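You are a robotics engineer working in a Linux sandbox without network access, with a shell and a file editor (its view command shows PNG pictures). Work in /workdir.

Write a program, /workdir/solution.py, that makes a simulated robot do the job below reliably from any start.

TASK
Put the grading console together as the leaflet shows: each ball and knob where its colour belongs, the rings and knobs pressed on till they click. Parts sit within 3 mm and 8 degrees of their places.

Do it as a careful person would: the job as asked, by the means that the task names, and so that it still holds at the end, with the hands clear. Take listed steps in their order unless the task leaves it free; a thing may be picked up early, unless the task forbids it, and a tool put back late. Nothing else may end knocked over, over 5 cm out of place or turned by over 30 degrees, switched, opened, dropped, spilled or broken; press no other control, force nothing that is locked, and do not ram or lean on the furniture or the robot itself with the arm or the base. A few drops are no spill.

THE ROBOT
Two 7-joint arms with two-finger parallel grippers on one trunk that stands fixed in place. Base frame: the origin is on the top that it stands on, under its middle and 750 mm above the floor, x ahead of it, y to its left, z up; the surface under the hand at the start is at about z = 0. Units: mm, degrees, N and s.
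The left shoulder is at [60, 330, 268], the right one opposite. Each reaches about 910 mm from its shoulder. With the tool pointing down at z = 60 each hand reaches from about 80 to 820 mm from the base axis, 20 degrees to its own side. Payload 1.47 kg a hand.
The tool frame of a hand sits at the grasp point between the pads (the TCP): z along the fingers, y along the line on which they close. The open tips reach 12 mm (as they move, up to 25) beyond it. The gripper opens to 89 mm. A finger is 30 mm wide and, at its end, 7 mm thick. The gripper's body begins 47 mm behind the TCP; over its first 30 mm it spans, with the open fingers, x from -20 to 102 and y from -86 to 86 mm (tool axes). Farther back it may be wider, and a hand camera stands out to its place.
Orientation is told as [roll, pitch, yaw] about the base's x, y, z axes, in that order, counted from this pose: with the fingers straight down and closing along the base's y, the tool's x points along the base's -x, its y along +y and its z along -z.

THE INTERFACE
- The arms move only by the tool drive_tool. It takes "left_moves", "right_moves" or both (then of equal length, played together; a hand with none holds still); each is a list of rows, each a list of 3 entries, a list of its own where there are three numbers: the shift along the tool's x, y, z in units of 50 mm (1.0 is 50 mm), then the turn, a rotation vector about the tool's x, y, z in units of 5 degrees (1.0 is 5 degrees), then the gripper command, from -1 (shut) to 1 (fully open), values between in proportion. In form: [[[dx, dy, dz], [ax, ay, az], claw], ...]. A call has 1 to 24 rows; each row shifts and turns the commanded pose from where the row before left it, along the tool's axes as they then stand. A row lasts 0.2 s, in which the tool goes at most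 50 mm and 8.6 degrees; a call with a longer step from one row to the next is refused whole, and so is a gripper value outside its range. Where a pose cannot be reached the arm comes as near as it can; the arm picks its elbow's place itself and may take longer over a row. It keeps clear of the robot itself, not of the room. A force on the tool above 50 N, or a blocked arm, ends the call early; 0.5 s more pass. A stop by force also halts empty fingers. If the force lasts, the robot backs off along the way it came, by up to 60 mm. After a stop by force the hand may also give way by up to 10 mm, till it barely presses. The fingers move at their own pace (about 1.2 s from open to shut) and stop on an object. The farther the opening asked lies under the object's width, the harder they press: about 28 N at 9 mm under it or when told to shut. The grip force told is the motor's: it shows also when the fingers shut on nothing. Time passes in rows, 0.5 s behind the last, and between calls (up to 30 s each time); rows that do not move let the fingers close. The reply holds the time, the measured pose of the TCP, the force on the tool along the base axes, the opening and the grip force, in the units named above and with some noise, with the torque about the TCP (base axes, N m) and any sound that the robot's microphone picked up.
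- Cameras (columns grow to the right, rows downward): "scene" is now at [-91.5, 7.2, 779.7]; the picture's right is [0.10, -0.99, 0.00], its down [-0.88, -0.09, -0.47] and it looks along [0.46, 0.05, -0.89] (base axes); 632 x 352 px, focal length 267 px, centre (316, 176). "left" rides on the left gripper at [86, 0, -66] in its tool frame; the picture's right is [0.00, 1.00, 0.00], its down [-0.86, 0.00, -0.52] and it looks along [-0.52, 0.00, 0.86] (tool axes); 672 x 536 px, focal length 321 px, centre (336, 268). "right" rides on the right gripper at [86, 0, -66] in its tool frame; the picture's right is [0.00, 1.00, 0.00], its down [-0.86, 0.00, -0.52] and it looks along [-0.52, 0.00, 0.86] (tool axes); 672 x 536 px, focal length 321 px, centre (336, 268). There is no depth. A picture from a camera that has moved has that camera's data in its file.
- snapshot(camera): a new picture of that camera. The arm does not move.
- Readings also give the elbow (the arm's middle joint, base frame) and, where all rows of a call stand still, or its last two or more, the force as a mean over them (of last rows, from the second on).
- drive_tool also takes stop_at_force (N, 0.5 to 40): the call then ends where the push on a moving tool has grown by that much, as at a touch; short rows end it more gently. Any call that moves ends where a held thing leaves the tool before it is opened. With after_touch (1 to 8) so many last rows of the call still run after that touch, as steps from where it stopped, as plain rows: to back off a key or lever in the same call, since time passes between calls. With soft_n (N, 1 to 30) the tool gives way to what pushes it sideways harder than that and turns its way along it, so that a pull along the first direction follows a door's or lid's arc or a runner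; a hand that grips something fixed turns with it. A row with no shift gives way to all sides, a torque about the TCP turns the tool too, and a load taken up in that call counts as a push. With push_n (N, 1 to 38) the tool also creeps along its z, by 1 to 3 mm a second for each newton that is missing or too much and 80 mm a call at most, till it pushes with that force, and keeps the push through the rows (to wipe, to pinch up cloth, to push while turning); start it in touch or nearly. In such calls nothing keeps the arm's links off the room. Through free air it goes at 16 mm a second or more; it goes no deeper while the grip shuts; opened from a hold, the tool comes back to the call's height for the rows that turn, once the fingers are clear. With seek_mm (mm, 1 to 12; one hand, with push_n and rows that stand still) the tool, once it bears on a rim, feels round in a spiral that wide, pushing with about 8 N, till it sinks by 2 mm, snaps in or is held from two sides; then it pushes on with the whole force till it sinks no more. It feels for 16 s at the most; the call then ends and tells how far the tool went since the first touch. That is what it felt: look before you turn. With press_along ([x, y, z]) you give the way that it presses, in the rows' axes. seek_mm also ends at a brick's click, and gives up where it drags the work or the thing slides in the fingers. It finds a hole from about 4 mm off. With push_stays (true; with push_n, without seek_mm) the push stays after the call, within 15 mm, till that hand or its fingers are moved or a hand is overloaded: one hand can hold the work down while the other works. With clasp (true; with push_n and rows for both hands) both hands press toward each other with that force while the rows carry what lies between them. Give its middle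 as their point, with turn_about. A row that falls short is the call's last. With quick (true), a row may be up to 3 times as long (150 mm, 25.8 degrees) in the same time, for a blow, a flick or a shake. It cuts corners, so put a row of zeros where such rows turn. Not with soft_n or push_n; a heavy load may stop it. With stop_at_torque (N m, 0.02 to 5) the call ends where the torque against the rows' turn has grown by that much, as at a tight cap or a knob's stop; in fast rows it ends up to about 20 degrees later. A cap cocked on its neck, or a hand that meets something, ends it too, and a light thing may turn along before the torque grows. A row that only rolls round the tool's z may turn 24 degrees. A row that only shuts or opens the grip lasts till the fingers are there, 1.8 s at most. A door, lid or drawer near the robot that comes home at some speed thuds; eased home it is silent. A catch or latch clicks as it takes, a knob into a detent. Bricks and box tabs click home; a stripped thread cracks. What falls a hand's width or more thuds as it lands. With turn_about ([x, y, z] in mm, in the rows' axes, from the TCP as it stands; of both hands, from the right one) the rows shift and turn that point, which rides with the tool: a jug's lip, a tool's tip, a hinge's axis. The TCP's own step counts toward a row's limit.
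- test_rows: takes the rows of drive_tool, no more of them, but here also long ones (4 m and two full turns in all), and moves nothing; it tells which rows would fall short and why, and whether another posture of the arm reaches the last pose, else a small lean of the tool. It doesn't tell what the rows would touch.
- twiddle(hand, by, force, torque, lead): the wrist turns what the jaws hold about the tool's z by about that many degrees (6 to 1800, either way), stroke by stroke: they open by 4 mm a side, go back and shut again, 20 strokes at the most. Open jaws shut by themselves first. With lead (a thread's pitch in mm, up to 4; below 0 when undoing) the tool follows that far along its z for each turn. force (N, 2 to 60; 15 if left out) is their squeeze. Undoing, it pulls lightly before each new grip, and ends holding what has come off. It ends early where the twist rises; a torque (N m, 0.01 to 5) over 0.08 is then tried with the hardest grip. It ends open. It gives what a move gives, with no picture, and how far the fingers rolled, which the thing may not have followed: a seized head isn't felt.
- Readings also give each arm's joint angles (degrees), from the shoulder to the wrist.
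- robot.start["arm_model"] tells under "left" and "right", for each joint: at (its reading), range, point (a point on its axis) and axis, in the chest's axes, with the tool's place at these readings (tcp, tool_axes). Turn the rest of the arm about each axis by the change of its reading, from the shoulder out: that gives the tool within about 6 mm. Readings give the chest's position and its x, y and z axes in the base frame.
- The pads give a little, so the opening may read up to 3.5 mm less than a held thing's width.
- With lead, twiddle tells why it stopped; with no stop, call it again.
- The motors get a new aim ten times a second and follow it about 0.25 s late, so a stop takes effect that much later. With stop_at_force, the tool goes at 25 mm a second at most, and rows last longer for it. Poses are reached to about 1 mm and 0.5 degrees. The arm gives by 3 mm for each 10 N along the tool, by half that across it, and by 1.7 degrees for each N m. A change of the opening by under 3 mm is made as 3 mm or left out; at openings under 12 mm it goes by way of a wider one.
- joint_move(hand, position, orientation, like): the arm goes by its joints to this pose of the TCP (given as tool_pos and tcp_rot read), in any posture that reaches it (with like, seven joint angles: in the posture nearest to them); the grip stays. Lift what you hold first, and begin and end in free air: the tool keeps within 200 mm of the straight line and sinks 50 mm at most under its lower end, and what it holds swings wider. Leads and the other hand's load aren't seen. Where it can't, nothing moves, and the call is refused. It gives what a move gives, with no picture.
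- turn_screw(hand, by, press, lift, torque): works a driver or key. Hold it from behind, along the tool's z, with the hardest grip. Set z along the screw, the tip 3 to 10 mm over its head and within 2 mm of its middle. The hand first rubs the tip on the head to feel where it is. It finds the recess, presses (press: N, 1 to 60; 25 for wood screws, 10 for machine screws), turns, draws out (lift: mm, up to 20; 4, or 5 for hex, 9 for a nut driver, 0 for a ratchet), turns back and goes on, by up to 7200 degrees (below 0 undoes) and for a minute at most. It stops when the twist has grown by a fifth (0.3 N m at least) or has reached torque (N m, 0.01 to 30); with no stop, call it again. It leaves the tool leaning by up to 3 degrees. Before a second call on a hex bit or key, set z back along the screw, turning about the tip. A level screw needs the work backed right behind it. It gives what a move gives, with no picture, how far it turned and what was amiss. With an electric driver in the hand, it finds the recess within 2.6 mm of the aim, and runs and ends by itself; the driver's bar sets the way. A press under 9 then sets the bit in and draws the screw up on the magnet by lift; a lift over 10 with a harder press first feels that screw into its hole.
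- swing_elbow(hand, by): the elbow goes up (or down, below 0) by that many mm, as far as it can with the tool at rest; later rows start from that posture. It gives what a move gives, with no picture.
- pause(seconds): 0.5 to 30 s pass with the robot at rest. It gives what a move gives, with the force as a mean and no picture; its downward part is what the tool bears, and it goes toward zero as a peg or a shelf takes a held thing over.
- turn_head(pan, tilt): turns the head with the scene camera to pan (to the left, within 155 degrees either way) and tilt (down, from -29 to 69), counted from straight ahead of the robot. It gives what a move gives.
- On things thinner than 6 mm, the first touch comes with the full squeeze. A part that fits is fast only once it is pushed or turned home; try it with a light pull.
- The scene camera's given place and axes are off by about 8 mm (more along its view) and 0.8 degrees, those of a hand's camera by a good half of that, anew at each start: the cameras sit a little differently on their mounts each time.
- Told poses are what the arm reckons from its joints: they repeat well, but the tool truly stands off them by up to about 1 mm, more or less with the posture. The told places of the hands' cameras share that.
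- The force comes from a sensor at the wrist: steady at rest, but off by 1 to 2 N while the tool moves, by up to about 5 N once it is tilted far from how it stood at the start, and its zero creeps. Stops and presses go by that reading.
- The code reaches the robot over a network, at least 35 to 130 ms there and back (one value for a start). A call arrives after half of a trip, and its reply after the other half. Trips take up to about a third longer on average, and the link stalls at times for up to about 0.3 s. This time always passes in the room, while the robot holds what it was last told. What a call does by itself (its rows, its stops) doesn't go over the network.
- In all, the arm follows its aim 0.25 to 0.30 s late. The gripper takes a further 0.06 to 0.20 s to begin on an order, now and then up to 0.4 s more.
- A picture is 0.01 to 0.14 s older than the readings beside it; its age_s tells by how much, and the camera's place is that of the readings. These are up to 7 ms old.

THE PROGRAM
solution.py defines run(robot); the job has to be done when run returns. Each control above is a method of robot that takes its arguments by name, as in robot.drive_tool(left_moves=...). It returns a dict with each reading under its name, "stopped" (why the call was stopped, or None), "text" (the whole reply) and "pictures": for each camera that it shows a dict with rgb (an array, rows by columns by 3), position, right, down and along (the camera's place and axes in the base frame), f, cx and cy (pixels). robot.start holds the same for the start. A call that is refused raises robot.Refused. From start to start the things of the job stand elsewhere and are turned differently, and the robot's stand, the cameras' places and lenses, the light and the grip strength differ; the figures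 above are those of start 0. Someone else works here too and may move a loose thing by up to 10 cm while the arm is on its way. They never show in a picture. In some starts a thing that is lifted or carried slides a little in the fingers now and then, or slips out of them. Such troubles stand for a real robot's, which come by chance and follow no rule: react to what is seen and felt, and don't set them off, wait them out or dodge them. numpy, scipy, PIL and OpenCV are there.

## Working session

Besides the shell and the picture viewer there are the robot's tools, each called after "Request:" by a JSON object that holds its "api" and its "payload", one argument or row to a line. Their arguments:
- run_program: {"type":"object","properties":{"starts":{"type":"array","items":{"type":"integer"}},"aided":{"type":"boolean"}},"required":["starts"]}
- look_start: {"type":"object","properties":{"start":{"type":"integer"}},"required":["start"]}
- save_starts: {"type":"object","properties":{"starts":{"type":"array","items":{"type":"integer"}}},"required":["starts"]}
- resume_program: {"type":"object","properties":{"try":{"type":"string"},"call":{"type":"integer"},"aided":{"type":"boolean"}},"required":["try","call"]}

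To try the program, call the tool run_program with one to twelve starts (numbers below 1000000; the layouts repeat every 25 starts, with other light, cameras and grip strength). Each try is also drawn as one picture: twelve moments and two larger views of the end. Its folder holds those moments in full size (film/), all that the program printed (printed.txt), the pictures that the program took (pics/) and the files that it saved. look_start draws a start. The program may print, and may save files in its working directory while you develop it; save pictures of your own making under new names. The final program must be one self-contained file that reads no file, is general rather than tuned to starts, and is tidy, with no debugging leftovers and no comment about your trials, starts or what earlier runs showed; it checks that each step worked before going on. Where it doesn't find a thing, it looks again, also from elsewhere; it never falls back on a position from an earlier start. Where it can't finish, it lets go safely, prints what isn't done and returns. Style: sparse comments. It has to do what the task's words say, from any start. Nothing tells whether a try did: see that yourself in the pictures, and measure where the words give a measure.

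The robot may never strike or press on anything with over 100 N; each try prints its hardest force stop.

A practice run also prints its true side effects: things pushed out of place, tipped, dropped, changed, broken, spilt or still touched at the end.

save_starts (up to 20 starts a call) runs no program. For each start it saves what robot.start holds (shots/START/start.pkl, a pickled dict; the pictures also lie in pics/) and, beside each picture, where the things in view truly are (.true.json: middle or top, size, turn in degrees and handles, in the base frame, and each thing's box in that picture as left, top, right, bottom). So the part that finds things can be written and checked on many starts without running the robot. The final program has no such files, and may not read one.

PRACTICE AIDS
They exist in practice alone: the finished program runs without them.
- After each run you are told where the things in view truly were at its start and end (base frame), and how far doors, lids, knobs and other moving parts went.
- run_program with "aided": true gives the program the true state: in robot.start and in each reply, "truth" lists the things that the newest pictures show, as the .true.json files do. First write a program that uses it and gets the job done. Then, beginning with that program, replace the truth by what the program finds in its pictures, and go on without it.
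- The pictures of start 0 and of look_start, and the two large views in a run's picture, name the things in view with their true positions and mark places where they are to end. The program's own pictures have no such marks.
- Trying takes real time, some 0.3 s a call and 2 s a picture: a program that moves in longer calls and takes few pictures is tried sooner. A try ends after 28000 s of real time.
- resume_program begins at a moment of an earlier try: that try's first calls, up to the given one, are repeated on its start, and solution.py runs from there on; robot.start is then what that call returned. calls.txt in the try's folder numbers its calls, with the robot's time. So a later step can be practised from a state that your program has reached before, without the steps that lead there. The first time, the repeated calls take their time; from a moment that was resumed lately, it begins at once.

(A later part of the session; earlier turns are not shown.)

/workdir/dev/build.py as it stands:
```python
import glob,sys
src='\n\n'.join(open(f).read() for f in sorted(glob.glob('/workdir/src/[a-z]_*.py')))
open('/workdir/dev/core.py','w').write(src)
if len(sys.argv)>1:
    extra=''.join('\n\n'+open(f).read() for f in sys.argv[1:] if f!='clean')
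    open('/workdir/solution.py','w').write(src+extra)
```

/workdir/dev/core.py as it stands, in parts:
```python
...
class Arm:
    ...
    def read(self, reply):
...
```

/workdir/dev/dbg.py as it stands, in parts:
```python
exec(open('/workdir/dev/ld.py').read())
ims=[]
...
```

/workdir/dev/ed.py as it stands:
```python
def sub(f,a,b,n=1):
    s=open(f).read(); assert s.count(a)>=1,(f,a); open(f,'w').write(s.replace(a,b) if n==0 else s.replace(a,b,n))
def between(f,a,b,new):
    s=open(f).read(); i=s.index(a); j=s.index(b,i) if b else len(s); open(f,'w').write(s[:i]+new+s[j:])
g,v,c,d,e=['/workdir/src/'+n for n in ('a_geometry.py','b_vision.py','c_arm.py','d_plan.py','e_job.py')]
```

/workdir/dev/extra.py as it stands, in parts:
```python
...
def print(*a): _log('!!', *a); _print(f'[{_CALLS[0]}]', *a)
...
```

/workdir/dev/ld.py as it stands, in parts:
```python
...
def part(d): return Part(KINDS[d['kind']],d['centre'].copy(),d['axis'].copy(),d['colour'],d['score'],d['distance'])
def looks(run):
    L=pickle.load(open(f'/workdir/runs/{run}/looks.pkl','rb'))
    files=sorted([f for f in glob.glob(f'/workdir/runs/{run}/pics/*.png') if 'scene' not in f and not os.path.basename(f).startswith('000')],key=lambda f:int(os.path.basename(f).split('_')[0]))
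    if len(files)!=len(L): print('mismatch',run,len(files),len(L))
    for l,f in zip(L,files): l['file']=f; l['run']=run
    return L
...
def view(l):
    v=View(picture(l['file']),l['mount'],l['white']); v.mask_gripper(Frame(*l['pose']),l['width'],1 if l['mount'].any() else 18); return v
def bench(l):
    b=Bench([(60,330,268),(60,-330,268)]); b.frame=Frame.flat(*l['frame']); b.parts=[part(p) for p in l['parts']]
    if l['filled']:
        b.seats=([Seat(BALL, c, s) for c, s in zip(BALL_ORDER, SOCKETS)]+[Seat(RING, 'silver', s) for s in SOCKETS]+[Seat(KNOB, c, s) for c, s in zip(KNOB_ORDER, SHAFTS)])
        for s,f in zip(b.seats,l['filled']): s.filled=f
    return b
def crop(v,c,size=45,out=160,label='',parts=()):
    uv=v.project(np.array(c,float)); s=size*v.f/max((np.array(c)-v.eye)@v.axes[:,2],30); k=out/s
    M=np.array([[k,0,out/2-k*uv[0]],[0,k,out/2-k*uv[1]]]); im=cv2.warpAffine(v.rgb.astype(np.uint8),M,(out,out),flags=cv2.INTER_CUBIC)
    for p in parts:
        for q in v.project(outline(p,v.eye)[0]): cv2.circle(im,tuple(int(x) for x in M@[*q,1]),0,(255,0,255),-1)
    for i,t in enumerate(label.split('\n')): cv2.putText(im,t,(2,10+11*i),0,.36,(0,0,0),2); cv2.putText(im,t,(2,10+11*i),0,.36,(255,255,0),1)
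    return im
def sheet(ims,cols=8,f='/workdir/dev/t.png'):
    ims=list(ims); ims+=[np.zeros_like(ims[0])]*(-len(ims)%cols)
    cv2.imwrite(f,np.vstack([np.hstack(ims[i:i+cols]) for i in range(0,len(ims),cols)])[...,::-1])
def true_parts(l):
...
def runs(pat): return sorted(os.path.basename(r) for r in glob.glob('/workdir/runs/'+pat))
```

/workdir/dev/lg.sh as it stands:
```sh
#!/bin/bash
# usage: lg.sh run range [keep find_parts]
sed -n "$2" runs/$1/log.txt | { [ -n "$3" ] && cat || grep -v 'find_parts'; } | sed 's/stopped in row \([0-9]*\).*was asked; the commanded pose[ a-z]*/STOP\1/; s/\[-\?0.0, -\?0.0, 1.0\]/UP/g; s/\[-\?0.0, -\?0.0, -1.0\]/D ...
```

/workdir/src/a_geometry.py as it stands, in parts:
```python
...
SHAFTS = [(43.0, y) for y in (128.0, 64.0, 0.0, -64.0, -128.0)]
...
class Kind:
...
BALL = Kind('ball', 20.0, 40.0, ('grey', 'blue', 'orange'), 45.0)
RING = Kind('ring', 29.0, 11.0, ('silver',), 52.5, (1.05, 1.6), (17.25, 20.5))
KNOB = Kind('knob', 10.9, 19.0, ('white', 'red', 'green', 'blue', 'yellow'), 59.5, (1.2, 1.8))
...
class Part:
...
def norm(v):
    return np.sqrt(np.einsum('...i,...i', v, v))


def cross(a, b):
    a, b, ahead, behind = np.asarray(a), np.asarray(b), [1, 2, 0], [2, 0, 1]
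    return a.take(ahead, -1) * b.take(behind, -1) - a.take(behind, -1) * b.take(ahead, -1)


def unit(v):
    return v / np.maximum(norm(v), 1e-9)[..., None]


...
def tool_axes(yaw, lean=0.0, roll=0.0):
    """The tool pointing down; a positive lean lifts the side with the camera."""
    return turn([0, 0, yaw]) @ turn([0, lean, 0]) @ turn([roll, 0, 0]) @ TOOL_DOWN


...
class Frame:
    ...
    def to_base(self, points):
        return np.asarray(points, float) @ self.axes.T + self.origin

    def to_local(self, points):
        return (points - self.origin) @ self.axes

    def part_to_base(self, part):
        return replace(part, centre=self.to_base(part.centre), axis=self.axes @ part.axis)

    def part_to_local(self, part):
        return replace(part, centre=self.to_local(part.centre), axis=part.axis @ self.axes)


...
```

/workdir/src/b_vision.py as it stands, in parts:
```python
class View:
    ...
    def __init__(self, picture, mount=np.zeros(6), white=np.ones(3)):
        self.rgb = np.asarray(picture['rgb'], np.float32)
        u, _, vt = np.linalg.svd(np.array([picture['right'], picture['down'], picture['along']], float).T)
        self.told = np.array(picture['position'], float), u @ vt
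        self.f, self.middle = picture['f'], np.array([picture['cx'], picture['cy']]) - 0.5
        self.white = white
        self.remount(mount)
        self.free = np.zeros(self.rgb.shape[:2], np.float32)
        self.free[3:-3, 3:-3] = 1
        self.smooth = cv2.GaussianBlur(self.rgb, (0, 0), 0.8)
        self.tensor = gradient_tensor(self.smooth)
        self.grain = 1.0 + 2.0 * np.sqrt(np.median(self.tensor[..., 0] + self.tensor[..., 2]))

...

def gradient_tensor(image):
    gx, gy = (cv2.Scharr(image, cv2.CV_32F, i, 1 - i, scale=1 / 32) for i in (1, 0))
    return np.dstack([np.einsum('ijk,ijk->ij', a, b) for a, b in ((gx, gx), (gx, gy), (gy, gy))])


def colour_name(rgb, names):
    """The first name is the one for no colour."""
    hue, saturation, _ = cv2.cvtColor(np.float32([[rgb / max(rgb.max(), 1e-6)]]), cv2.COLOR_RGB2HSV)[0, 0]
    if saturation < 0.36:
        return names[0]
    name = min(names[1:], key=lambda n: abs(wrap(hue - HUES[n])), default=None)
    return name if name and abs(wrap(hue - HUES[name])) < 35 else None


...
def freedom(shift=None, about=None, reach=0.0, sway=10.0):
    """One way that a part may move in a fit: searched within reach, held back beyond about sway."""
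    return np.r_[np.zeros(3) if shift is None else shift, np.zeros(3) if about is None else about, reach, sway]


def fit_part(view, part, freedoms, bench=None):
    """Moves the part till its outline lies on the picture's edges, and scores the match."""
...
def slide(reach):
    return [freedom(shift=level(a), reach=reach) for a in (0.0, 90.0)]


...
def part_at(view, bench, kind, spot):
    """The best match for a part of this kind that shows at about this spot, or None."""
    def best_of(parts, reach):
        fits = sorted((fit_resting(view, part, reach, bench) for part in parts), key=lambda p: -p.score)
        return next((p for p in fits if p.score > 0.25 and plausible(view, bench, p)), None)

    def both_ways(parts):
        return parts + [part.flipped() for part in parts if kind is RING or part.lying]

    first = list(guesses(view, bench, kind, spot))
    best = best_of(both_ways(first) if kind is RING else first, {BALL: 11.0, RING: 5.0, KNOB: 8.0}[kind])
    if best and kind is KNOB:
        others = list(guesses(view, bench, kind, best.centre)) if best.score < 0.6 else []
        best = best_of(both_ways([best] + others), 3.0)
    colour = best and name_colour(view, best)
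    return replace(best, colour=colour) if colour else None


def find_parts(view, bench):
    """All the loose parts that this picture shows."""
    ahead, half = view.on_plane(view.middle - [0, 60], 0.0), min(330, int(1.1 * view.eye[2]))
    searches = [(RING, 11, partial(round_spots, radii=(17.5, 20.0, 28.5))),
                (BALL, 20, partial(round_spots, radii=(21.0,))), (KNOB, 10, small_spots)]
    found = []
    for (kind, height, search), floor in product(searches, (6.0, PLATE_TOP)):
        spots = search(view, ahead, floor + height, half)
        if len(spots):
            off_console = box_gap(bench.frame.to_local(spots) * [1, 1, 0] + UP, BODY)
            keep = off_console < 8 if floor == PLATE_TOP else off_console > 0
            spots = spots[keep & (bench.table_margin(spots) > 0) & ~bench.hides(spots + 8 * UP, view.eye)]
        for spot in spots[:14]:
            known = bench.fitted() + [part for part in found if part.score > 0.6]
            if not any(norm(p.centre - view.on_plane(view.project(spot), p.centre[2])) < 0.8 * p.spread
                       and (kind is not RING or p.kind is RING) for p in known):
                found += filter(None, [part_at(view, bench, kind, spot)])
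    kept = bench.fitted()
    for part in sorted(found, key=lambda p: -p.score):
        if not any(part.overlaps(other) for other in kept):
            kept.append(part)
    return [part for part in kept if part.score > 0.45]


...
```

```bash
cd /workdir; cat > dev/q.py <<'E'
exec(open('/workdir/dev/ed.py').read())
sub(v,"        self.tensor = gradient_tensor(self.smooth)\n","        self.tensor = gradient_tensor(self.smooth)\n")
sub(v,"""def gradient_tensor(image):
""","""def gradient_tensor(image):
    \"\"\"The products of the gradients, with changes of hue counting more than those of brightness.\"\"\"
    image = cv2.transform(image, 3 * np.eye(3) - 2 / 3)
""")
sub(v,"saturation < 0.36","saturation < 0.27")
sub(v,"{BALL: 11.0, RING: 5.0, KNOB: 8.0}[kind]","11.0 if kind is BALL else 8.0")
sub(v,"return [part for part in kept if part.score > 0.45]","return [part for part in kept if part.score > 0.45 + 0.06 * (part.colour == part.kind.colours[0])]")
E
python3 dev/q.py; python3 dev/build.py; cat > dev/held.py <<'E'
exec(open('/workdir/dev/ld.py').read())
def cases(pat='010_*'):
    for r in runs(pat):
        prev=None
        for l in looks(r):
            if l['why']=='deliver' and l['held'] and prev!='deliver':
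                tool=Frame(*l['pose']); h=part(l['held']); c=tool.to_base(h.centre)
                T=[p for p in true_parts(l) if p.kind is h.kind and norm(p.centre-c)<25]
                if T and not(h.kind is RING and T[0].tilt>90): yield l,tool,h,tool.to_local(T[0].centre),T[0]
            prev=l['why']
def report(fs,pat='010_*'):
    R={}; out=[]
    for l,tool,h,t,T in cases(pat):
        v=view(l)
        for n,f in fs.items():
            q=f(v,tool,h); R.setdefault((h.kind.name+('L' if h.axis[2]>-.9 else ''),n),[]).append((*(q.centre-t),np.degrees(np.arccos(np.clip(q.axis@h.axis,-1,1))),q.score)); out.append((l,tool,h,t,T,n,q))
    for k,r in sorted(R.items()):
        r=np.array(r); print(k,len(r),'mean',r[:,:3].mean(0).round(1),'sd',r[:,:3].std(0).round(1),'max',abs(r[:,:3]).max(0).round(1),'turn',np.percentile(r[:,3],[50,90,100]).round(),'s',np.percentile(r[:,4],[0,10,50]).round(2))
    return out
E
cat > dev/q.py <<'E'
exec(open('/workdir/dev/held.py').read())
def mk(sd,sl,sp):
    def f(v,tool,h):
        p=tool.part_to_base(h); x,y,z=tool.axes.T; s=unit(p.centre-v.eye)
        fr=[freedom(shift=cross(y,s),reach=7,sway=sl),freedom(shift=s,reach=0,sway=sd),freedom(shift=y,reach=1.5,sway=2)]
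        if h.kind is not BALL: fr+=[freedom(about=y,reach=8,sway=sp),freedom(about=x,sway=1.)]
        return tool.part_to_local(fit_part(v,p,fr))
    return f
report({'0prior':lambda v,t,h:h,'1old':fit_held,'2':mk(.5,10,3),'3':mk(.2,10,1)})
E
python3 dev/q.py
```

```text
('ball', '0prior') 36 mean [-0.2 -0.1  0.6] sd [0.9 0.5 1.5] max [2.3 1.4 5.4] turn [0. 0. 0.] s [0.8 0.8 0.8]
('ball', '1old') 36 mean [-0.8 -0.   0.6] sd [0.7 0.8 0.7] max [2.4 2.2 2.3] turn [0. 0. 0.] s [0.44 0.52 0.67]
('ball', '2') 36 mean [-0.7  0.   0.4] sd [0.7 0.8 0.7] max [2.5 2.2 2.4] turn [0. 0. 0.] s [0.27 0.48 0.66]
('ball', '3') 36 mean [-0.6  0.   0.3] sd [0.9 0.8 0.8] max [2.8 2.2 2.8] turn [0. 0. 0.] s [0.25 0.48 0.65]
('knob', '0prior') 58 mean [-0.4  0.   0.2] sd [0.9 0.4 0.6] max [2.4 1.1 3.2] turn [0. 0. 0.] s [0.8 0.8 0.8]
('knob', '1old') 58 mean [-1.3  0.   1.2] sd [1.  0.8 0.7] max [3.4 1.5 2.4] turn [ 1.  1. 17.] s [0.45 0.56 0.63]
('knob', '2') 58 mean [-0.6  0.1  0.5] sd [0.8 0.8 0.4] max [2.7 1.6 2.1] turn [1. 1. 7.] s [0.37 0.5  0.58]
('knob', '3') 58 mean [-0.4  0.1  0.3] sd [0.8 0.8 0.5] max [2.5 1.6 2.2] turn [0. 1. 1.] s [0.31 0.46 0.55]
('knobL', '0prior') 22 mean [-0.1 -0.1 -0.2] sd [0.8 0.5 0.6] max [1.5 1.1 1.5] turn [0. 0. 0.] s [0.8 0.8 0.8]
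('knobL', '1old') 22 mean [-1.3 -0.1  1.3] sd [0.9 0.8 1. ] max [2.5 1.9 2.9] turn [1. 2. 4.] s [0.46 0.57 0.69]
('knobL', '2') 22 mean [-0.2 -0.1  0.2] sd [0.7 0.8 0.5] max [1.7 1.9 1.5] turn [1. 7. 8.] s [0.   0.49 0.61]
('knobL', '3') 22 mean [ 0.  -0.1  0.1] sd [0.7 0.8 0.5] max [1.5 1.8 1.1] turn [0. 1. 2.] s [0.   0.42 0.54]
('ring', '0prior') 28 mean [-0.   0.1  0.1] sd [0.8 0.4 0.6] max [1.8 0.8 2.1] turn [0. 0. 0.] s [0.8 0.8 0.8]
('ring', '1old') 28 mean [-0.4  0.3  0.4] sd [0.8 0.8 0.4] max [2.  1.6 1.1] turn [0. 1. 2.] s [0.57 0.65 0.78]
('ring', '2') 28 mean [-0.3  0.3  0.2] sd [0.7 0.8 0.4] max [2.1 1.6 1.3] turn [0. 1. 2.] s [0.58 0.65 0.77]
('ring', '3') 28 mean [-0.1  0.3  0.1] sd [0.8 0.8 0.6] max [2.2 1.6 2.3] turn [1. 2. 2.] s [0.57 0.62 0.75]
('ringL', '0prior') 5 mean [-0.8 -0.1  1.1] sd [0.6 0.3 1.1] max [1.8 0.5 2.3] turn [0. 0. 0.] s [0.8 0.8 0.8]
('ringL', '1old') 5 mean [-1.1 -0.9  1.3] sd [0.9 0.5 1.3] max [2.6 1.5 3.8] turn [1. 3. 4.] s [0.64 0.69 0.76]
('ringL', '2') 5 mean [-0.9 -0.8  0.9] sd [0.7 0.5 0.5] max [1.8 1.5 1.4] turn [1. 2. 2.] s [0.51 0.56 0.75]
('ringL', '3') 5 mean [-0.9 -0.8  1. ] sd [0.9 0.5 0.7] max [2.2 1.5 1.7] turn [1. 3. 4.] s [0.64 0.66 0.73]
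```

```bash
cd /workdir; for r in runs/010_*; do echo -n "$r $(grep -c seek_mm $r/log.txt) | "; done; echo; grep -h seek_mm runs/010_*/log.txt | sed 's/.*hand): //' | cut -c1-60 | sort | uniq -c; dev/lg.sh 010_start101 '222,231p' 1 190; echo; dev/lg.sh 010_start112 '291,301p' 1 190; echo;  dev/lg.sh 010_start113 '129,139p' 1 190; echo; dev/lg.sh 010_start124 '208,217p' 1 190; echo; dev/lg.sh 010_start104 '212,221p;294,304p' 1 190
```

```text
runs/010_start100 0 | runs/010_start101 1 | runs/010_start102 6 | runs/010_start104 2 | runs/010_start106 3 | runs/010_start112 1 | runs/010_start113 2 | runs/010_start116 0 | runs/010_start118 1 | runs/010_start120 4 | runs/010_start122 1 | runs/010_start124 2 | 
      1  172 t271.2 drive r {'seek_mm': 4} [403.3, 107.4, 80.8] [0.9
     22 it sank and bears again, or is held from two sides; the comm
 143 t225.5 joint r  [159.3,-170.5,123.1] [0.1,-20.2,-83.3] F [-0.4,0.3,0.1] w 43.5 [68,-35,1,165,-9,68,-23]  
 144 t226.6 drive r  [159.1,-170.6,123] [0.1,-20.2,-83.2] F [-0.3,0.1,0.1] w 34.3   
 145 LOOK line_up
    find_parts red knob [159.6,-177.1,11] [0.99,0.14,0] s0.80 | blue knob [293.6,-230.4,20.5] UP s0.80 | yellow knob [156.3,-214.3,9.5] UP s0.80
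 146 t228.4 drive r  [157.7,-170.2,76.7] [-0.2,-20,-82.2] F [0,0.1,0.2] w 34.3   
 147 t231.4 drive r f6 [159.1,-169.1,32.4] [-0.1,-19.8,-82.2] F [-0.3,0,0.2] w 34.3   
 148 t232.6 drive r  [159,-169.1,32.4] [-0.1,-19.8,-81.7] F [-0.1,0.1,0.2] w 7.1   
 149 t234.1 drive r  [159,-169.1,32.3] [-0.1,-19.8,-81.7] F [-0.1,0.1,0.3] w 35.2   
!! red knob at y = 128 on the console: the fingers did not close on it
 150 t235.7 drive r  [159,-169.2,121.3] [0,-19.7,-81.7] F [0,0.3,0] w 35.2   

  PLAN line_up left cost 14.8 [161.3,108.2,31.2] [65,-40,0,169,0,51,-106] 38.0 blue knob [-4,0,20.2] [1,0,0] s0.80
 189 t288.3 joint l  [160.9,108.3,123.2] [0.3,-0.1,8.3] F [-0.4,-0.2,0.2] w 0.0 [66,-39,-0,169,-0,51,-106]  
 190 t289.9 drive l  [162,108.1,123.1] [0.2,-0.1,8.3] F [-0.5,0,0.2] w 38.0   
 191 LOOK line_up
    find_parts blue knob [164.4,110,11] [0.99,0.14,0] s0.80 | yellow knob [360,-80.4,20.5] UP s0.80 | white knob [180.1,206.4,9.5] UP s0.80
 192 t291.6 drive l  [155.8,108.8,72.5] [-0.1,-0.1,7.8] F [-0.3,0.1,-0.4] w 38.0   
 193 t294.6 drive l f6 [156.7,108.5,28.7] [-0.1,0.4,7.9] F [-0.4,-0.2,0] w 38.0   
 194 t296.0 drive l  [156.7,108.5,28.7] [-0.1,0.3,8.2] F [-0.4,-0.3,-0.1] w 9.9   
 195 t297.4 drive l  [156.7,108.5,28.7] [-0.1,0.3,8.2] F [-0.4,-0.1,-0.2] w 38.0   
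!! blue knob at y = 0 on the console: the fingers did not close on it
 196 t299.0 drive l  [156.6,108.4,116.9] [-0.1,0.2,8.1] F [-0.4,-0.3,-0.4] w 38.0   

  PLAN line_up left cost 4.6 [341.1,-158.2,34.6] [60,25,0,103,0,52,165] 75.0 silver ring [0,0,18] DN s0.80
 79 t117.4 joint l  [341.8,-157.4,115.3] [0.1,-0.1,-75.2] F [-0.4,-0.2,0.3] w 50.5 [60,24,0,104,-0,52,165]  
 80 t119.5 drive l  [341,-158.6,115.2] [0.1,-0.1,-75.2] F [-0.4,-0.2,0.3] w 75.5   
 81 LOOK line_up
    find_parts silver ring [375,-277,12.6] [-0,-0.22,0.97] s0.80 | silver ring [179.6,-235.3,11.8] [-0.28,-0.01,0.96] s0.80 | silver ring [340.3,-158.9,16.6] UP s0.80 | yellow knob [248.2,-1
 82 t120.7 drive l  [340.5,-159.1,80.2] [0,0.1,-74.6] F [0,0,0.2] w 75.5   
 83 t123.7 drive l f6 [340.1,-158.6,34.1] [0,0,-75.2] F [0.3,-0.1,0.3] w 75.5   
 84 t125.2 drive l  [340.1,-158.6,34.1] [0,0,-75.2] F [0.3,-0.2,0.1] w 46.5   
 85 t126.4 drive l  [340.1,-158.6,34] [0,0,-75.2] F [0.3,-0.2,0.2] w 75.5   
!! silver ring at y = 108 on the console: the fingers did not close on it
 86 t127.8 drive l  [340.2,-158.1,109.9] [0,0,-75.2] F [-0.2,0,0.6] w 75.5   

 131 t191.9 joint r  [302.5,-424.5,115.4] [0.3,0.1,15] F [0.4,0,0.1] w 43.2 [-22,-33,1,167,1,47,143]  
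 132 t193.3 drive r  [302.5,-424.4,115.3] [0.2,0.2,15] F [0.3,-0.3,0.1] w 75.3   
 133 LOOK line_up
    find_parts silver ring [303.2,-425.7,5.6] UP s0.80
 134 t194.5 drive r  [302.8,-425.8,69.1] [-0.2,-0.1,15.1] F [0.1,-0.2,-0.2] w 75.3   
 135 t197.5 drive r f6 [303.1,-426.1,23] [-0.3,-0.2,15.1] F [0.3,-0.4,0.2] w 75.3   
 136 t198.9 drive r  [303.3,-426.3,23.4] [0.1,-0.3,15.1] F [0.7,-0.8,1.1] w 47.1   
 137 t200.3 drive r  [303.4,-426.3,23.4] [0.1,-0.3,15.1] F [0.5,-0.3,0.1] w 75.3   
!! silver ring at y = -108 on the console: the fingers did not close on it
 138 t201.9 drive r  [303.2,-426.1,110] [0,-0.1,14.6] F [0.3,-0.3,-0.2] w 75.3   

 137 t212.0 joint r  [293.6,-518.3,120.8] [0.2,0.3,-60] F [0.6,-0.1,0] w 43.9 [-36,-24,-3,159,-1,45,-158]  
 138 t219.0 joint r  [225,-463.8,121] [0,-0.1,-60] F [0.8,0.2,0.3] w 43.9 [-89,-74,54,170,52,80,159]  
 139 t220.0 drive r  [225,-463.8,121] [0,-0.1,-59.9] F [0.9,0.1,0.2] w 37.9   
 140 LOOK line_up
    find_parts red knob [223,-460.4,20.5] UP s0.80
    bore_contrast 0.000
 141 t221.9 drive r  [225,-463.3,93.3] [0,0,-59.9] F [1.2,0,0.1] w 37.9   
 142 t222.7 drive r f6 [225,-463.4,93.4] [0,-0.1,-59.9] F [1,0.1,-0.1] w 37.9   
!! red knob at y = 128 on the console: the hand met something on its way down
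 143 t223.7 drive r  [225.4,-463.4,115.8] [0,-0.1,-59.9] F [0.8,0,0] w 37.9   
 192 t303.8 drive r f6 [368.9,-596.1,27.4] [0.1,-0.1,100.6] F [0.5,0,0.4] w 37.9   
 193 t305.2 drive r  [368.8,-596.1,27.3] [0.1,-0.1,100.6] F [0.4,0.1,0.4] w 21.1   
 194 t306.8 drive r  [368.2,-595.2,119.5] [-0.1,0.1,100.6] F [0.8,0,-0.1] w 21.1   
  PLAN deliver right cost 12.5 [365.1,-600.3,28.6] [-63,-3,0,156,100,53,-149] 36.0 blue knob [-8.4,-0,16.3] [1,0,-0] s0.80
!! blue knob at y = 0 on the console: joint_move was refused: it found no way there; nothing moved
  PLAN deliver right cost 12.8 [365.9,-524.3,39.6] [-63,-4,0,157,80,63,-149] 36.0 blue knob [-8.4,-0,16.3] [1,0,-0] s0.80
!! blue knob at y = 0 on the console: joint_move was refused: it found no way there; nothing moved
  PLAN deliver right cost 13.0 [303,-512.8,39.6] [-5,11,0,137,-43,85,156] 36.0 blue knob [-8.4,-0,16.3] [1,0,-0] s0.80
 195 t308.9 joint r  [368,-594.6,144.4] [-0.1,0.1,100.6] F [0.7,0.6,0.2] w 21.1 [-38,-6,-2,138,-0,48,39]  
 196 t312.2 joint r  [303.5,-513.2,145.9] [0.1,62.2,45.2] F [3.7,1.8,-2.5] w 21.1 [-10,7,5,137,-43,88,154]  
 197 t313.1 joint r  [303,-512.9,120.5] [0.1,62.2,45.2] F [4.3,2.1,-2.5] w 21.1 [-4,11,-1,137,-43,85,156]  
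```

```bash
cd /workdir; cat > dev/q.py <<'E'
exec(open('/workdir/dev/held.py').read())
for r,c,col,k in (('101',145,'red',KNOB),('112',191,'blue',KNOB),('113',81,'silver',RING),('124',133,'silver',RING)):
    L=[l for l in looks('010_start'+r) if l['call']>=c][:2]
    print(r,[(l['call'],[p.centre.tolist() for p in true_parts(l) if p.colour==col and p.kind is k and p.centre[2]<40]) for l in L])
ims=[]
for l,tool,h,t,T in cases():
    if h.kind is KNOB and h.axis[2]<-.9:
        b=bench(l); S=b.frame.to_base([[*s,55] for s in SHAFTS]); d=norm((S-tool.to_base(h.centre))[:,:2])
        if d.min()<5: ims.append(crop(view(l),S[d.argmin()],50,200,f"{l['run'][-3:]} {l['call']} yaw{tool.yaw:.0f}"))
sheet(ims[::3][:18],6)
E
python3 dev/q.py
```

```text
101 [(145, [[159.0, -177.0, 11.0]]), (152, [[162.0, -118.0, 11.0]])]
112 [(191, [[164.0, 110.0, 11.0]]), (198, [[122.0, 76.0, 11.0]])]
113 [(81, [[375.0, -277.0, 12.0], [182.0, -235.0, 13.0], [341.0, -159.0, 17.0]]), (88, [[375.0, -277.0, 12.0], [182.0, -235.0, 13.0], [294.0, -214.0, 17.0]])]
124 [(133, [[304.0, -425.0, 6.0]]), (140, [[381.0, -415.0, 6.0]])]
```

View /workdir/dev/t.png

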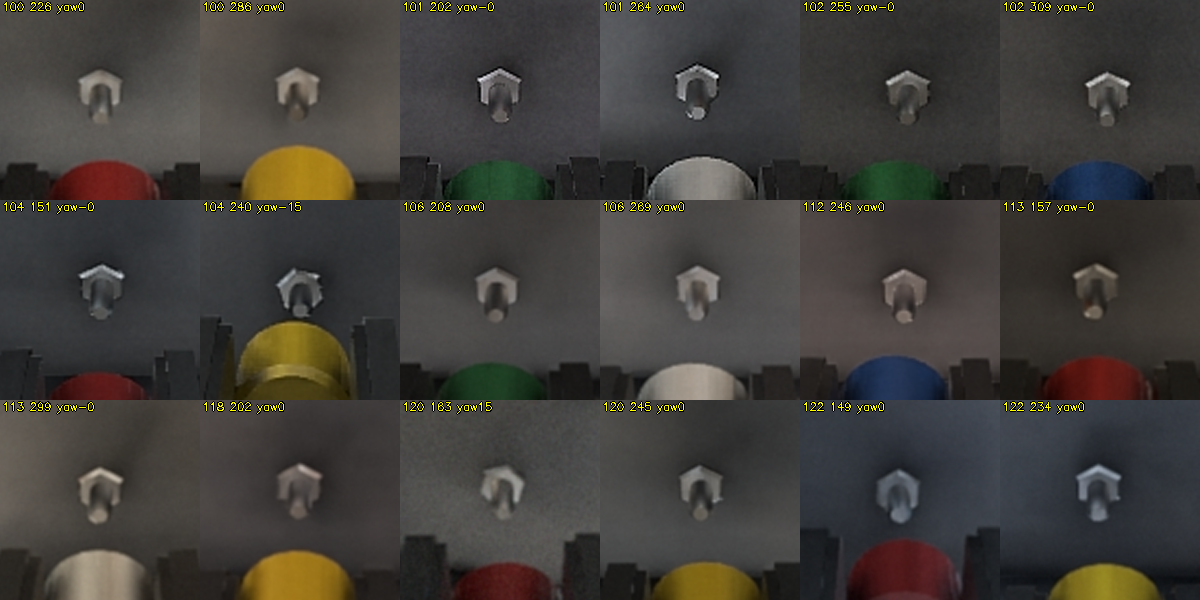

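```bash
cd /workdir; cat > dev/q.py <<'E'
exec(open('/workdir/dev/held.py').read())
import re
def mk(sd,sl,sp):
    def f(v,tool,h):
        p=tool.part_to_base(h); x,y,z=tool.axes.T; s=unit(p.centre-v.eye)
        fr=[freedom(shift=cross(y,s),reach=7,sway=sl),freedom(shift=s,reach=0,sway=sd),freedom(shift=y,reach=1.5,sway=2)]
        if h.kind is not BALL: fr+=[freedom(about=y,reach=8,sway=sp),freedom(about=x,sway=1.)]
        return tool.part_to_local(fit_part(v,p,fr))
    return f
R={}
for l,tool,h,t,T in cases():
    if not(h.kind is KNOB and h.axis[2]<-.9): continue
    b=bench(l); S=b.frame.to_base([[*s,48.5] for s in SHAFTS]); d=norm((S-tool.to_base(h.centre))[:,:2])
    if d.min()>5: continue
    log=open(f"/workdir/runs/{l['run']}/log.txt").read().split('\n'); i=[k for k,s in enumerate(log) if s.startswith(f" {l['call']} LOOK")][0]
    rows=[]
    for s in log[i+1:i+9]:
        if 'PLAN' in s or '!!' in s: break
        if 'stop_at_force' in s or 'seek_mm' in s: rows.append(s)
    if not rows: continue
    m=[np.array(eval(x)) for x in re.findall(r'\[[^\]]*\]',rows[-1])[:3]]; end=Frame(m[0],tool_axes(m[1][2],m[1][1],m[1][0])); seek='seek' in rows[-1]
    v=view(l); s0=S[d.argmin()]; q=mk(.3,10,1.5)(v,tool,h)
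    for hn,hh in (('prior',h),('fit',q)):
        k=end.to_base(hh.centre)+m[2]*.15
        R.setdefault((seek,hn,'frame'),[]).append((*(k-s0)[:2],0))
        for r in (5.4,5.8,6.2):
            n=fit_part(v,Part(Kind('nut',r,3.,(),48.5),s0),slide(4))
            R.setdefault((seek,hn,r),[]).append((*(k-n.centre)[:2],n.score))
for k,r in R.items(): r=np.array(r); print(k,len(r),r.mean(0).round(2),r.std(0).round(2),abs(r).max(0).round(1),r[:,2].min().round(2))
E
python3 dev/q.py
```

```text
(False, 'prior', 'frame') 35 [ 0.71 -0.17  0.  ] [0.85 0.8  0.  ] [2.4 1.5 0. ] 0.0
(False, 'prior', 5.4) 35 [0.69 0.16 0.34] [1.1  1.08 0.06] [2.1 3.5 0.5] 0.19
(False, 'prior', 5.8) 35 [ 0.63 -0.    0.33] [0.88 1.14 0.06] [2.  3.8 0.4] 0.18
(False, 'prior', 6.2) 35 [-0.64 -0.43  0.25] [1.44 2.15 0.06] [3.6 4.4 0.4] 0.15
(False, 'fit', 'frame') 35 [ 0.74 -0.26  0.  ] [0.78 0.59 0.  ] [2.4 1.9 0. ] 0.0
(False, 'fit', 5.4) 35 [0.71 0.07 0.34] [1.09 0.84 0.06] [3.4 3.  0.5] 0.19
(False, 'fit', 5.8) 35 [ 0.65 -0.09  0.33] [0.89 1.07 0.06] [3.  3.3 0.4] 0.18
(False, 'fit', 6.2) 35 [-0.62 -0.52  0.25] [1.33 1.92 0.06] [3.3 3.5 0.4] 0.15
(True, 'prior', 'frame') 22 [0.61 0.23 0.  ] [1.12 1.05 0.  ] [2.2 2.7 0. ] 0.0
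(True, 'prior', 5.4) 22 [ 0.49 -0.06  0.35] [1.2  0.79 0.05] [2.6 2.  0.4] 0.25
(True, 'prior', 5.8) 22 [ 0.17 -0.02  0.31] [1.21 0.92 0.05] [2.7 2.3 0.4] 0.23
(True, 'prior', 6.2) 22 [-0.74  0.54  0.25] [1.25 1.1  0.04] [2.8 2.5 0.3] 0.18
(True, 'fit', 'frame') 22 [0.75 0.46 0.  ] [1.08 1.23 0.  ] [2.4 2.3 0. ] 0.0
(True, 'fit', 5.4) 22 [0.63 0.18 0.35] [1.07 0.76 0.05] [2.  2.8 0.4] 0.25
(True, 'fit', 5.8) 22 [0.31 0.21 0.31] [1.06 0.87 0.05] [2.1 3.2 0.4] 0.23
(True, 'fit', 6.2) 22 [-0.6   0.77  0.25] [1.22 1.26 0.04] [2.8 3.6 0.3] 0.18
```

```bash
cd /workdir; cat dev/mock.py | head -80; dev/lg.sh 010_start116 '128,158p' 1 230 | grep -v drive; cat > dev/q.py <<'E'
exec(open('/workdir/dev/ld.py').read())
L=looks('010_start116')
ims=[cv2.imread('/workdir/runs/010_start116/pics/'+sorted(f for f in os.listdir('/workdir/runs/010_start116/pics') if 'scene.png' in f)[-1])[...,::-1]]
im=cv2.resize(ims[0][130:330,250:550],None,fx=3,fy=3,interpolation=cv2.INTER_CUBIC); sheet([im],1)
E
python3 dev/q.py
```

```text
import os; os.environ['OMP_NUM_THREADS']=os.environ['OPENBLAS_NUM_THREADS']='1'
import sys,pickle,time,json; sys.path.insert(0,'dev')
import core; from core import *
def truth(s):
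    th={}
    for c in ['scene','left','right']:
        for t in json.load(open(f'shots/{s}/pics/000_{c}.true.json'))['things']: th[(t['name'],tuple(t['centre']))]=t
    th=list(th.values()); b=[t for t in th if 'body' in t['name']][0]
    bench=Bench([(60,330,268),(60,-330,268)]); bench.frame=Frame.flat(*b['centre'][:2],b['yaw']+90); parts=[]
    if s==16: th.append(dict(name='blue encoder knob',centre=[85,5,10],tilt=0,yaw=0))
    for t in th:
        n=t['name']; c=np.array(t['centre'],float)
        if 'ring' in n: p=bench.resting_ring(c[:2]); p.colour='silver'
        elif 'trackball' in n: p=Part(BALL,c,colour=n.split()[0])
        elif 'knob' in n:
            p=Part(KNOB,c,colour=n.split()[0])
            if t['tilt']>60: p.axis=level(t['yaw']+90.)
            else: p.centre[2]-=.5
        else: continue
        p.score=.8; p.distance=200; parts.append(p)
    return bench.frame,parts
class Mock:
    class Refused(Exception): pass
    def __init__(s,n):
        s.start=pickle.load(open(f'shots/{n}/start.pkl','rb')); s.st={k:v for k,v in s.start.items() if k.startswith(('left_','right_'))}; s.st['stopped']=None
        s.frame,s.parts=truth(n); s.arms={h:Arm(s,h) for h in('left','right')}; s.held=None; s.log=[]; s.t=0
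    def set(s,h,pose,q):
        s.st[h+'_tool_pos']=pose.origin; s.st[h+'_tcp_rot']=Rotation.from_matrix(pose.axes@TOOL_DOWN).as_euler('xyz',degrees=True); s.st[h+'_joint angles']=q; s.arms[h].read(s.st)
    def joint_move(s,hand,position,orientation,like):
        s.t+=1+abs(np.array(like)-s.arms[hand].joints).max()/50; s.log.append('j')
        s.set(hand,Frame(np.array(position),tool_axes(*orientation[::-1])),np.array(like)); return dict(s.st)
    def turn_head(s,**k): pass
    def pause(s,**k): return dict(s.st)
    def drive_tool(s,left_moves=None,right_moves=None,stop_at_force=None,**k):
        h='left' if left_moves else 'right'; a=s.arms[h]; p=a.pose; rows=left_moves or right_moves; s.t+=.5+.2*len(rows)
        for d,r,g in rows:
            assert norm(np.array(d))<=1 and norm(np.array(r))*5<=8.6 and -1<=g<=1
            p=Frame(p.to_base(np.array(d)*50),p.axes@turn(np.array(r)*5))
        q,ok=a.inverse(Frame.stack([p]),[a.joints[2]]); q=q[0]
        if not ok[0]: print('   unreachable line',h,np.round(p.origin),round(p.yaw)); q=a.joints
        s.set(h,p,q); w=(g+1)/2*89
        if s.held and w>s.held.across:
            part=p.part_to_base(s.held); s.held=None
            if norm(s.frame.to_local(part.centre)[:2]-np.array(SOCKETS+SHAFTS)).min()>3:
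                z=JOB.bench.floor(part.centre)
                if part.axis[2]>.7: part.axis=UP.copy(); part.centre[2]=z+part.kind.height/2
                else: part.axis=unit(part.axis*[1,1,0]); part.centre[2]=z+11
                s.parts.append(part)
        elif not s.held:
            for part in s.parts:
                if norm(part.centre-p.to_base([0,0,20]))<18 and w<2*part.kind.radius: s.held=p.part_to_local(part); s.parts.remove(part); break
        s.st[h+'_grip_width']=2*s.held.across/2 if s.held else w
        return dict(s.st,**({'heard':'snap'} if (stop_at_force or 0)>20 else {}))
    def snapshot(s,camera):
        s.log.append('p')
        if camera=='scene': return s.start
        p=s.arms[camera].pose; A=p.axes@np.array([[0,1,0],[-.856,0,-.517],[-.517,0,.856]]).T
        return {'pictures':{camera:dict(rgb=np.zeros((536,672,3),np.uint8),position=p.to_base(CAMERA),right=A[:,0],down=A[:,1],along=A[:,2],f=321,cx=336,cy=268)}}
for n in map(int,sys.argv[1:]):
    m=Mock(n); t0=time.time()
    core.console_guesses=lambda v:[m.frame]; core.fit_console=lambda v,b,r:(m.frame,1); core.calibrate=lambda s,b:(np.ones(6)*1e-3,m.frame); core.light_cast=lambda *a:np.ones(3)
    core.find_parts=lambda v,b:[replace(p,distance=norm(p.centre-v.eye),way_known=False) for p in m.parts if v.sees(hull_points(p)).mean()>.6 and norm(p.centre-v.eye)<480 and not b.hides(p.centre[None]+5*UP,v.eye)[0]]
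    core.fit_held=lambda v,t,h:h; core.fit_seated=lambda v,p:p; core.is_seated=lambda *a:True; core.fit_resting=lambda v,p,r,b:p
    core.bore_contrast=lambda v,p:.4*((v.eye-p.centre)@p.axis<0)
    JOB=Job(m); out=[]
    def fetch(self,seat,f=Job.fetch):
        f(self,seat); h=self.arm.held; c=self._c
        out.append(f"{seat.colour[:3]}{seat.kind.name[0]}:{self.arm.name[0]}{c.cost:.0f}"+(f"[x{h.centre[0]:.0f} z{h.centre[2]:.0f} s{np.degrees(np.arctan2(h.axis[0],-h.axis[2])):.0f} w{c.width:.0f} j{c.joints[2]:.0f}]" if c.cost>10.5 else ''))
    def line_up(self,seat,f=Job.line_up): r=f(self,seat); self._c=r[1]; return r
    def set_down(self,plan,f=Job.set_down): out.append(f"(down {plan.cost:.0f} {np.round(m.frame.to_local(plan.pose.origin)).astype(int).tolist()} l{np.degrees(np.arcsin(plan.pose.axes[2,0])):.0f})"); f(self,plan)
    JOB.fetch=fetch.__get__(JOB); JOB.line_up=line_up.__get__(JOB); JOB.set_down=set_down.__get__(JOB)
    JOB.assemble()
    print(n,f"done {sum(s.done for s in JOB.bench.seats)} jm {m.log.count('j')} pics {m.log.count('p')} T {m.t:.0f} cpu {time.time()-t0:.0f}",' '.join(out),flush=True)
==== silver ring at y = 108 on the console
  PLAN line_up right cost 32.0 [116.9,-238.8,32.8] [67,-35,0,166,-4,84,12] 75.0 silver ring [11,0,20.4] [-0.67,0,-0.74] s0.80
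 79 t113.0 joint l  [253.6,545.8,308.2] [-0.1,-0.1,112.5] F [0.1,-0.2,0.1] w 51.2 [-49,-38,1,137,0,81,-116]  
 80 t116.0 joint r  [116.8,-239.2,126] [12.1,-33.7,-127.4] F [-0.3,0.2,1.2] w 88.8 [65,-34,2,166,-3,84,11]  
 82 LOOK line_up
    find_parts silver ring [203.3,-366.9,13.8] [0.01,-0.31,0.95] s0.80 | silver ring [118.6,-243.7,9.2] [-0.2,-0.01,0.98] s0.80 | red knob [208.4,-253,20.5] UP s0.80
  PLAN look_at right cost 4.0 [176.3,-264.7,119.8] [13,-58,0,176,10,77,-151] 0.0 
 83 t121.5 joint r  [176.7,-264.8,120.3] [-0.2,17.9,-20.2] F [-0.3,0.4,0.4] w 74.8 [12,-58,0,176,10,77,-151]  
 84 LOOK line_up
    find_parts silver ring [119,-243,11.2] [-0.19,-0.03,0.98] s0.80 | red knob [208,-253.5,20.5] UP s0.80 | white knob [119.4,-124.6,9.5] UP s0.80
!! silver ring at y = 108 on the console: there is no room to grasp it
  PLAN line_up right cost 31.4 [117.4,-239,34] [65,-34,0,165,-3,84,10] 75.0 silver ring [11,0,20.4] [-0.67,0,-0.74] s0.80
 85 t125.7 joint r  [118.1,-239,125.5] [10.2,-34.3,-126.2] F [-0.2,0,1.4] w 74.8 [64,-34,2,166,-3,84,9]  
 86 LOOK line_up
    find_parts silver ring [203.5,-366.8,13.7] [0,-0.32,0.95] s0.80 | silver ring [118.7,-243.6,9.2] [-0.2,-0.01,0.98] s0.80 | red knob [208.6,-252.9,20.5] UP s0.80
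  PLAN look_at right cost 4.0 [176.4,-264.6,119.9] [13,-58,0,176,10,77,-151] 0.0 
 87 t130.0 joint r  [175.9,-264.6,119.6] [-0.1,18,-20.2] F [-0.3,0.4,0.5] w 74.8 [12,-58,0,176,10,77,-151]  
 88 LOOK line_up
    find_parts silver ring [119,-243,11.2] [-0.19,-0.03,0.98] s0.80 | red knob [208.5,-253.2,20.5] UP s0.80 | white knob [119.7,-124.3,9.5] UP s0.80
!! silver ring at y = 108 on the console: there is no room to grasp it
  PLAN line_up right cost 31.4 [117.4,-239,34] [65,-34,0,165,-3,84,10] 75.0 silver ring [11,0,20.4] [-0.67,0,-0.74] s0.80
 89 t134.2 joint r  [117.4,-239.1,125.5] [10.4,-34.4,-126.3] F [-0.3,-0.1,1.2] w 74.8 [64,-34,2,166,-3,84,9]  
 90 LOOK line_up
    find_parts silver ring [203.2,-367,13.8] [0,-0.31,0.95] s0.80 | silver ring [118.5,-243.7,9.3] [-0.2,-0.01,0.98] s0.80 | red knob [208.4,-253.1,20.5] UP s0.80
  PLAN look_at right cost 4.0 [176.2,-264.7,119.9] [13,-58,0,176,10,77,-151] 0.0 
 91 t138.5 joint r  [176.1,-264.4,120.4] [0,18,-20] F [-0.4,0.2,0.1] w 74.8 [13,-58,0,176,10,77,-151]  
 92 LOOK line_up
    find_parts silver ring [119,-243,11.2] [-0.19,-0.03,0.98] s0.80 | red knob [208.2,-253.5,20.5] UP s0.80 | white knob [119.5,-124.4,9.5] UP s0.80
!! silver ring at y = 108 on the console: there is no room to grasp it
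  PLAN line_up right cost 31.4 [117.4,-239,34] [65,-34,0,165,-3,84,10] 75.0 silver ring [11,0,20.4] [-0.67,0,-0.74] s0.80
```

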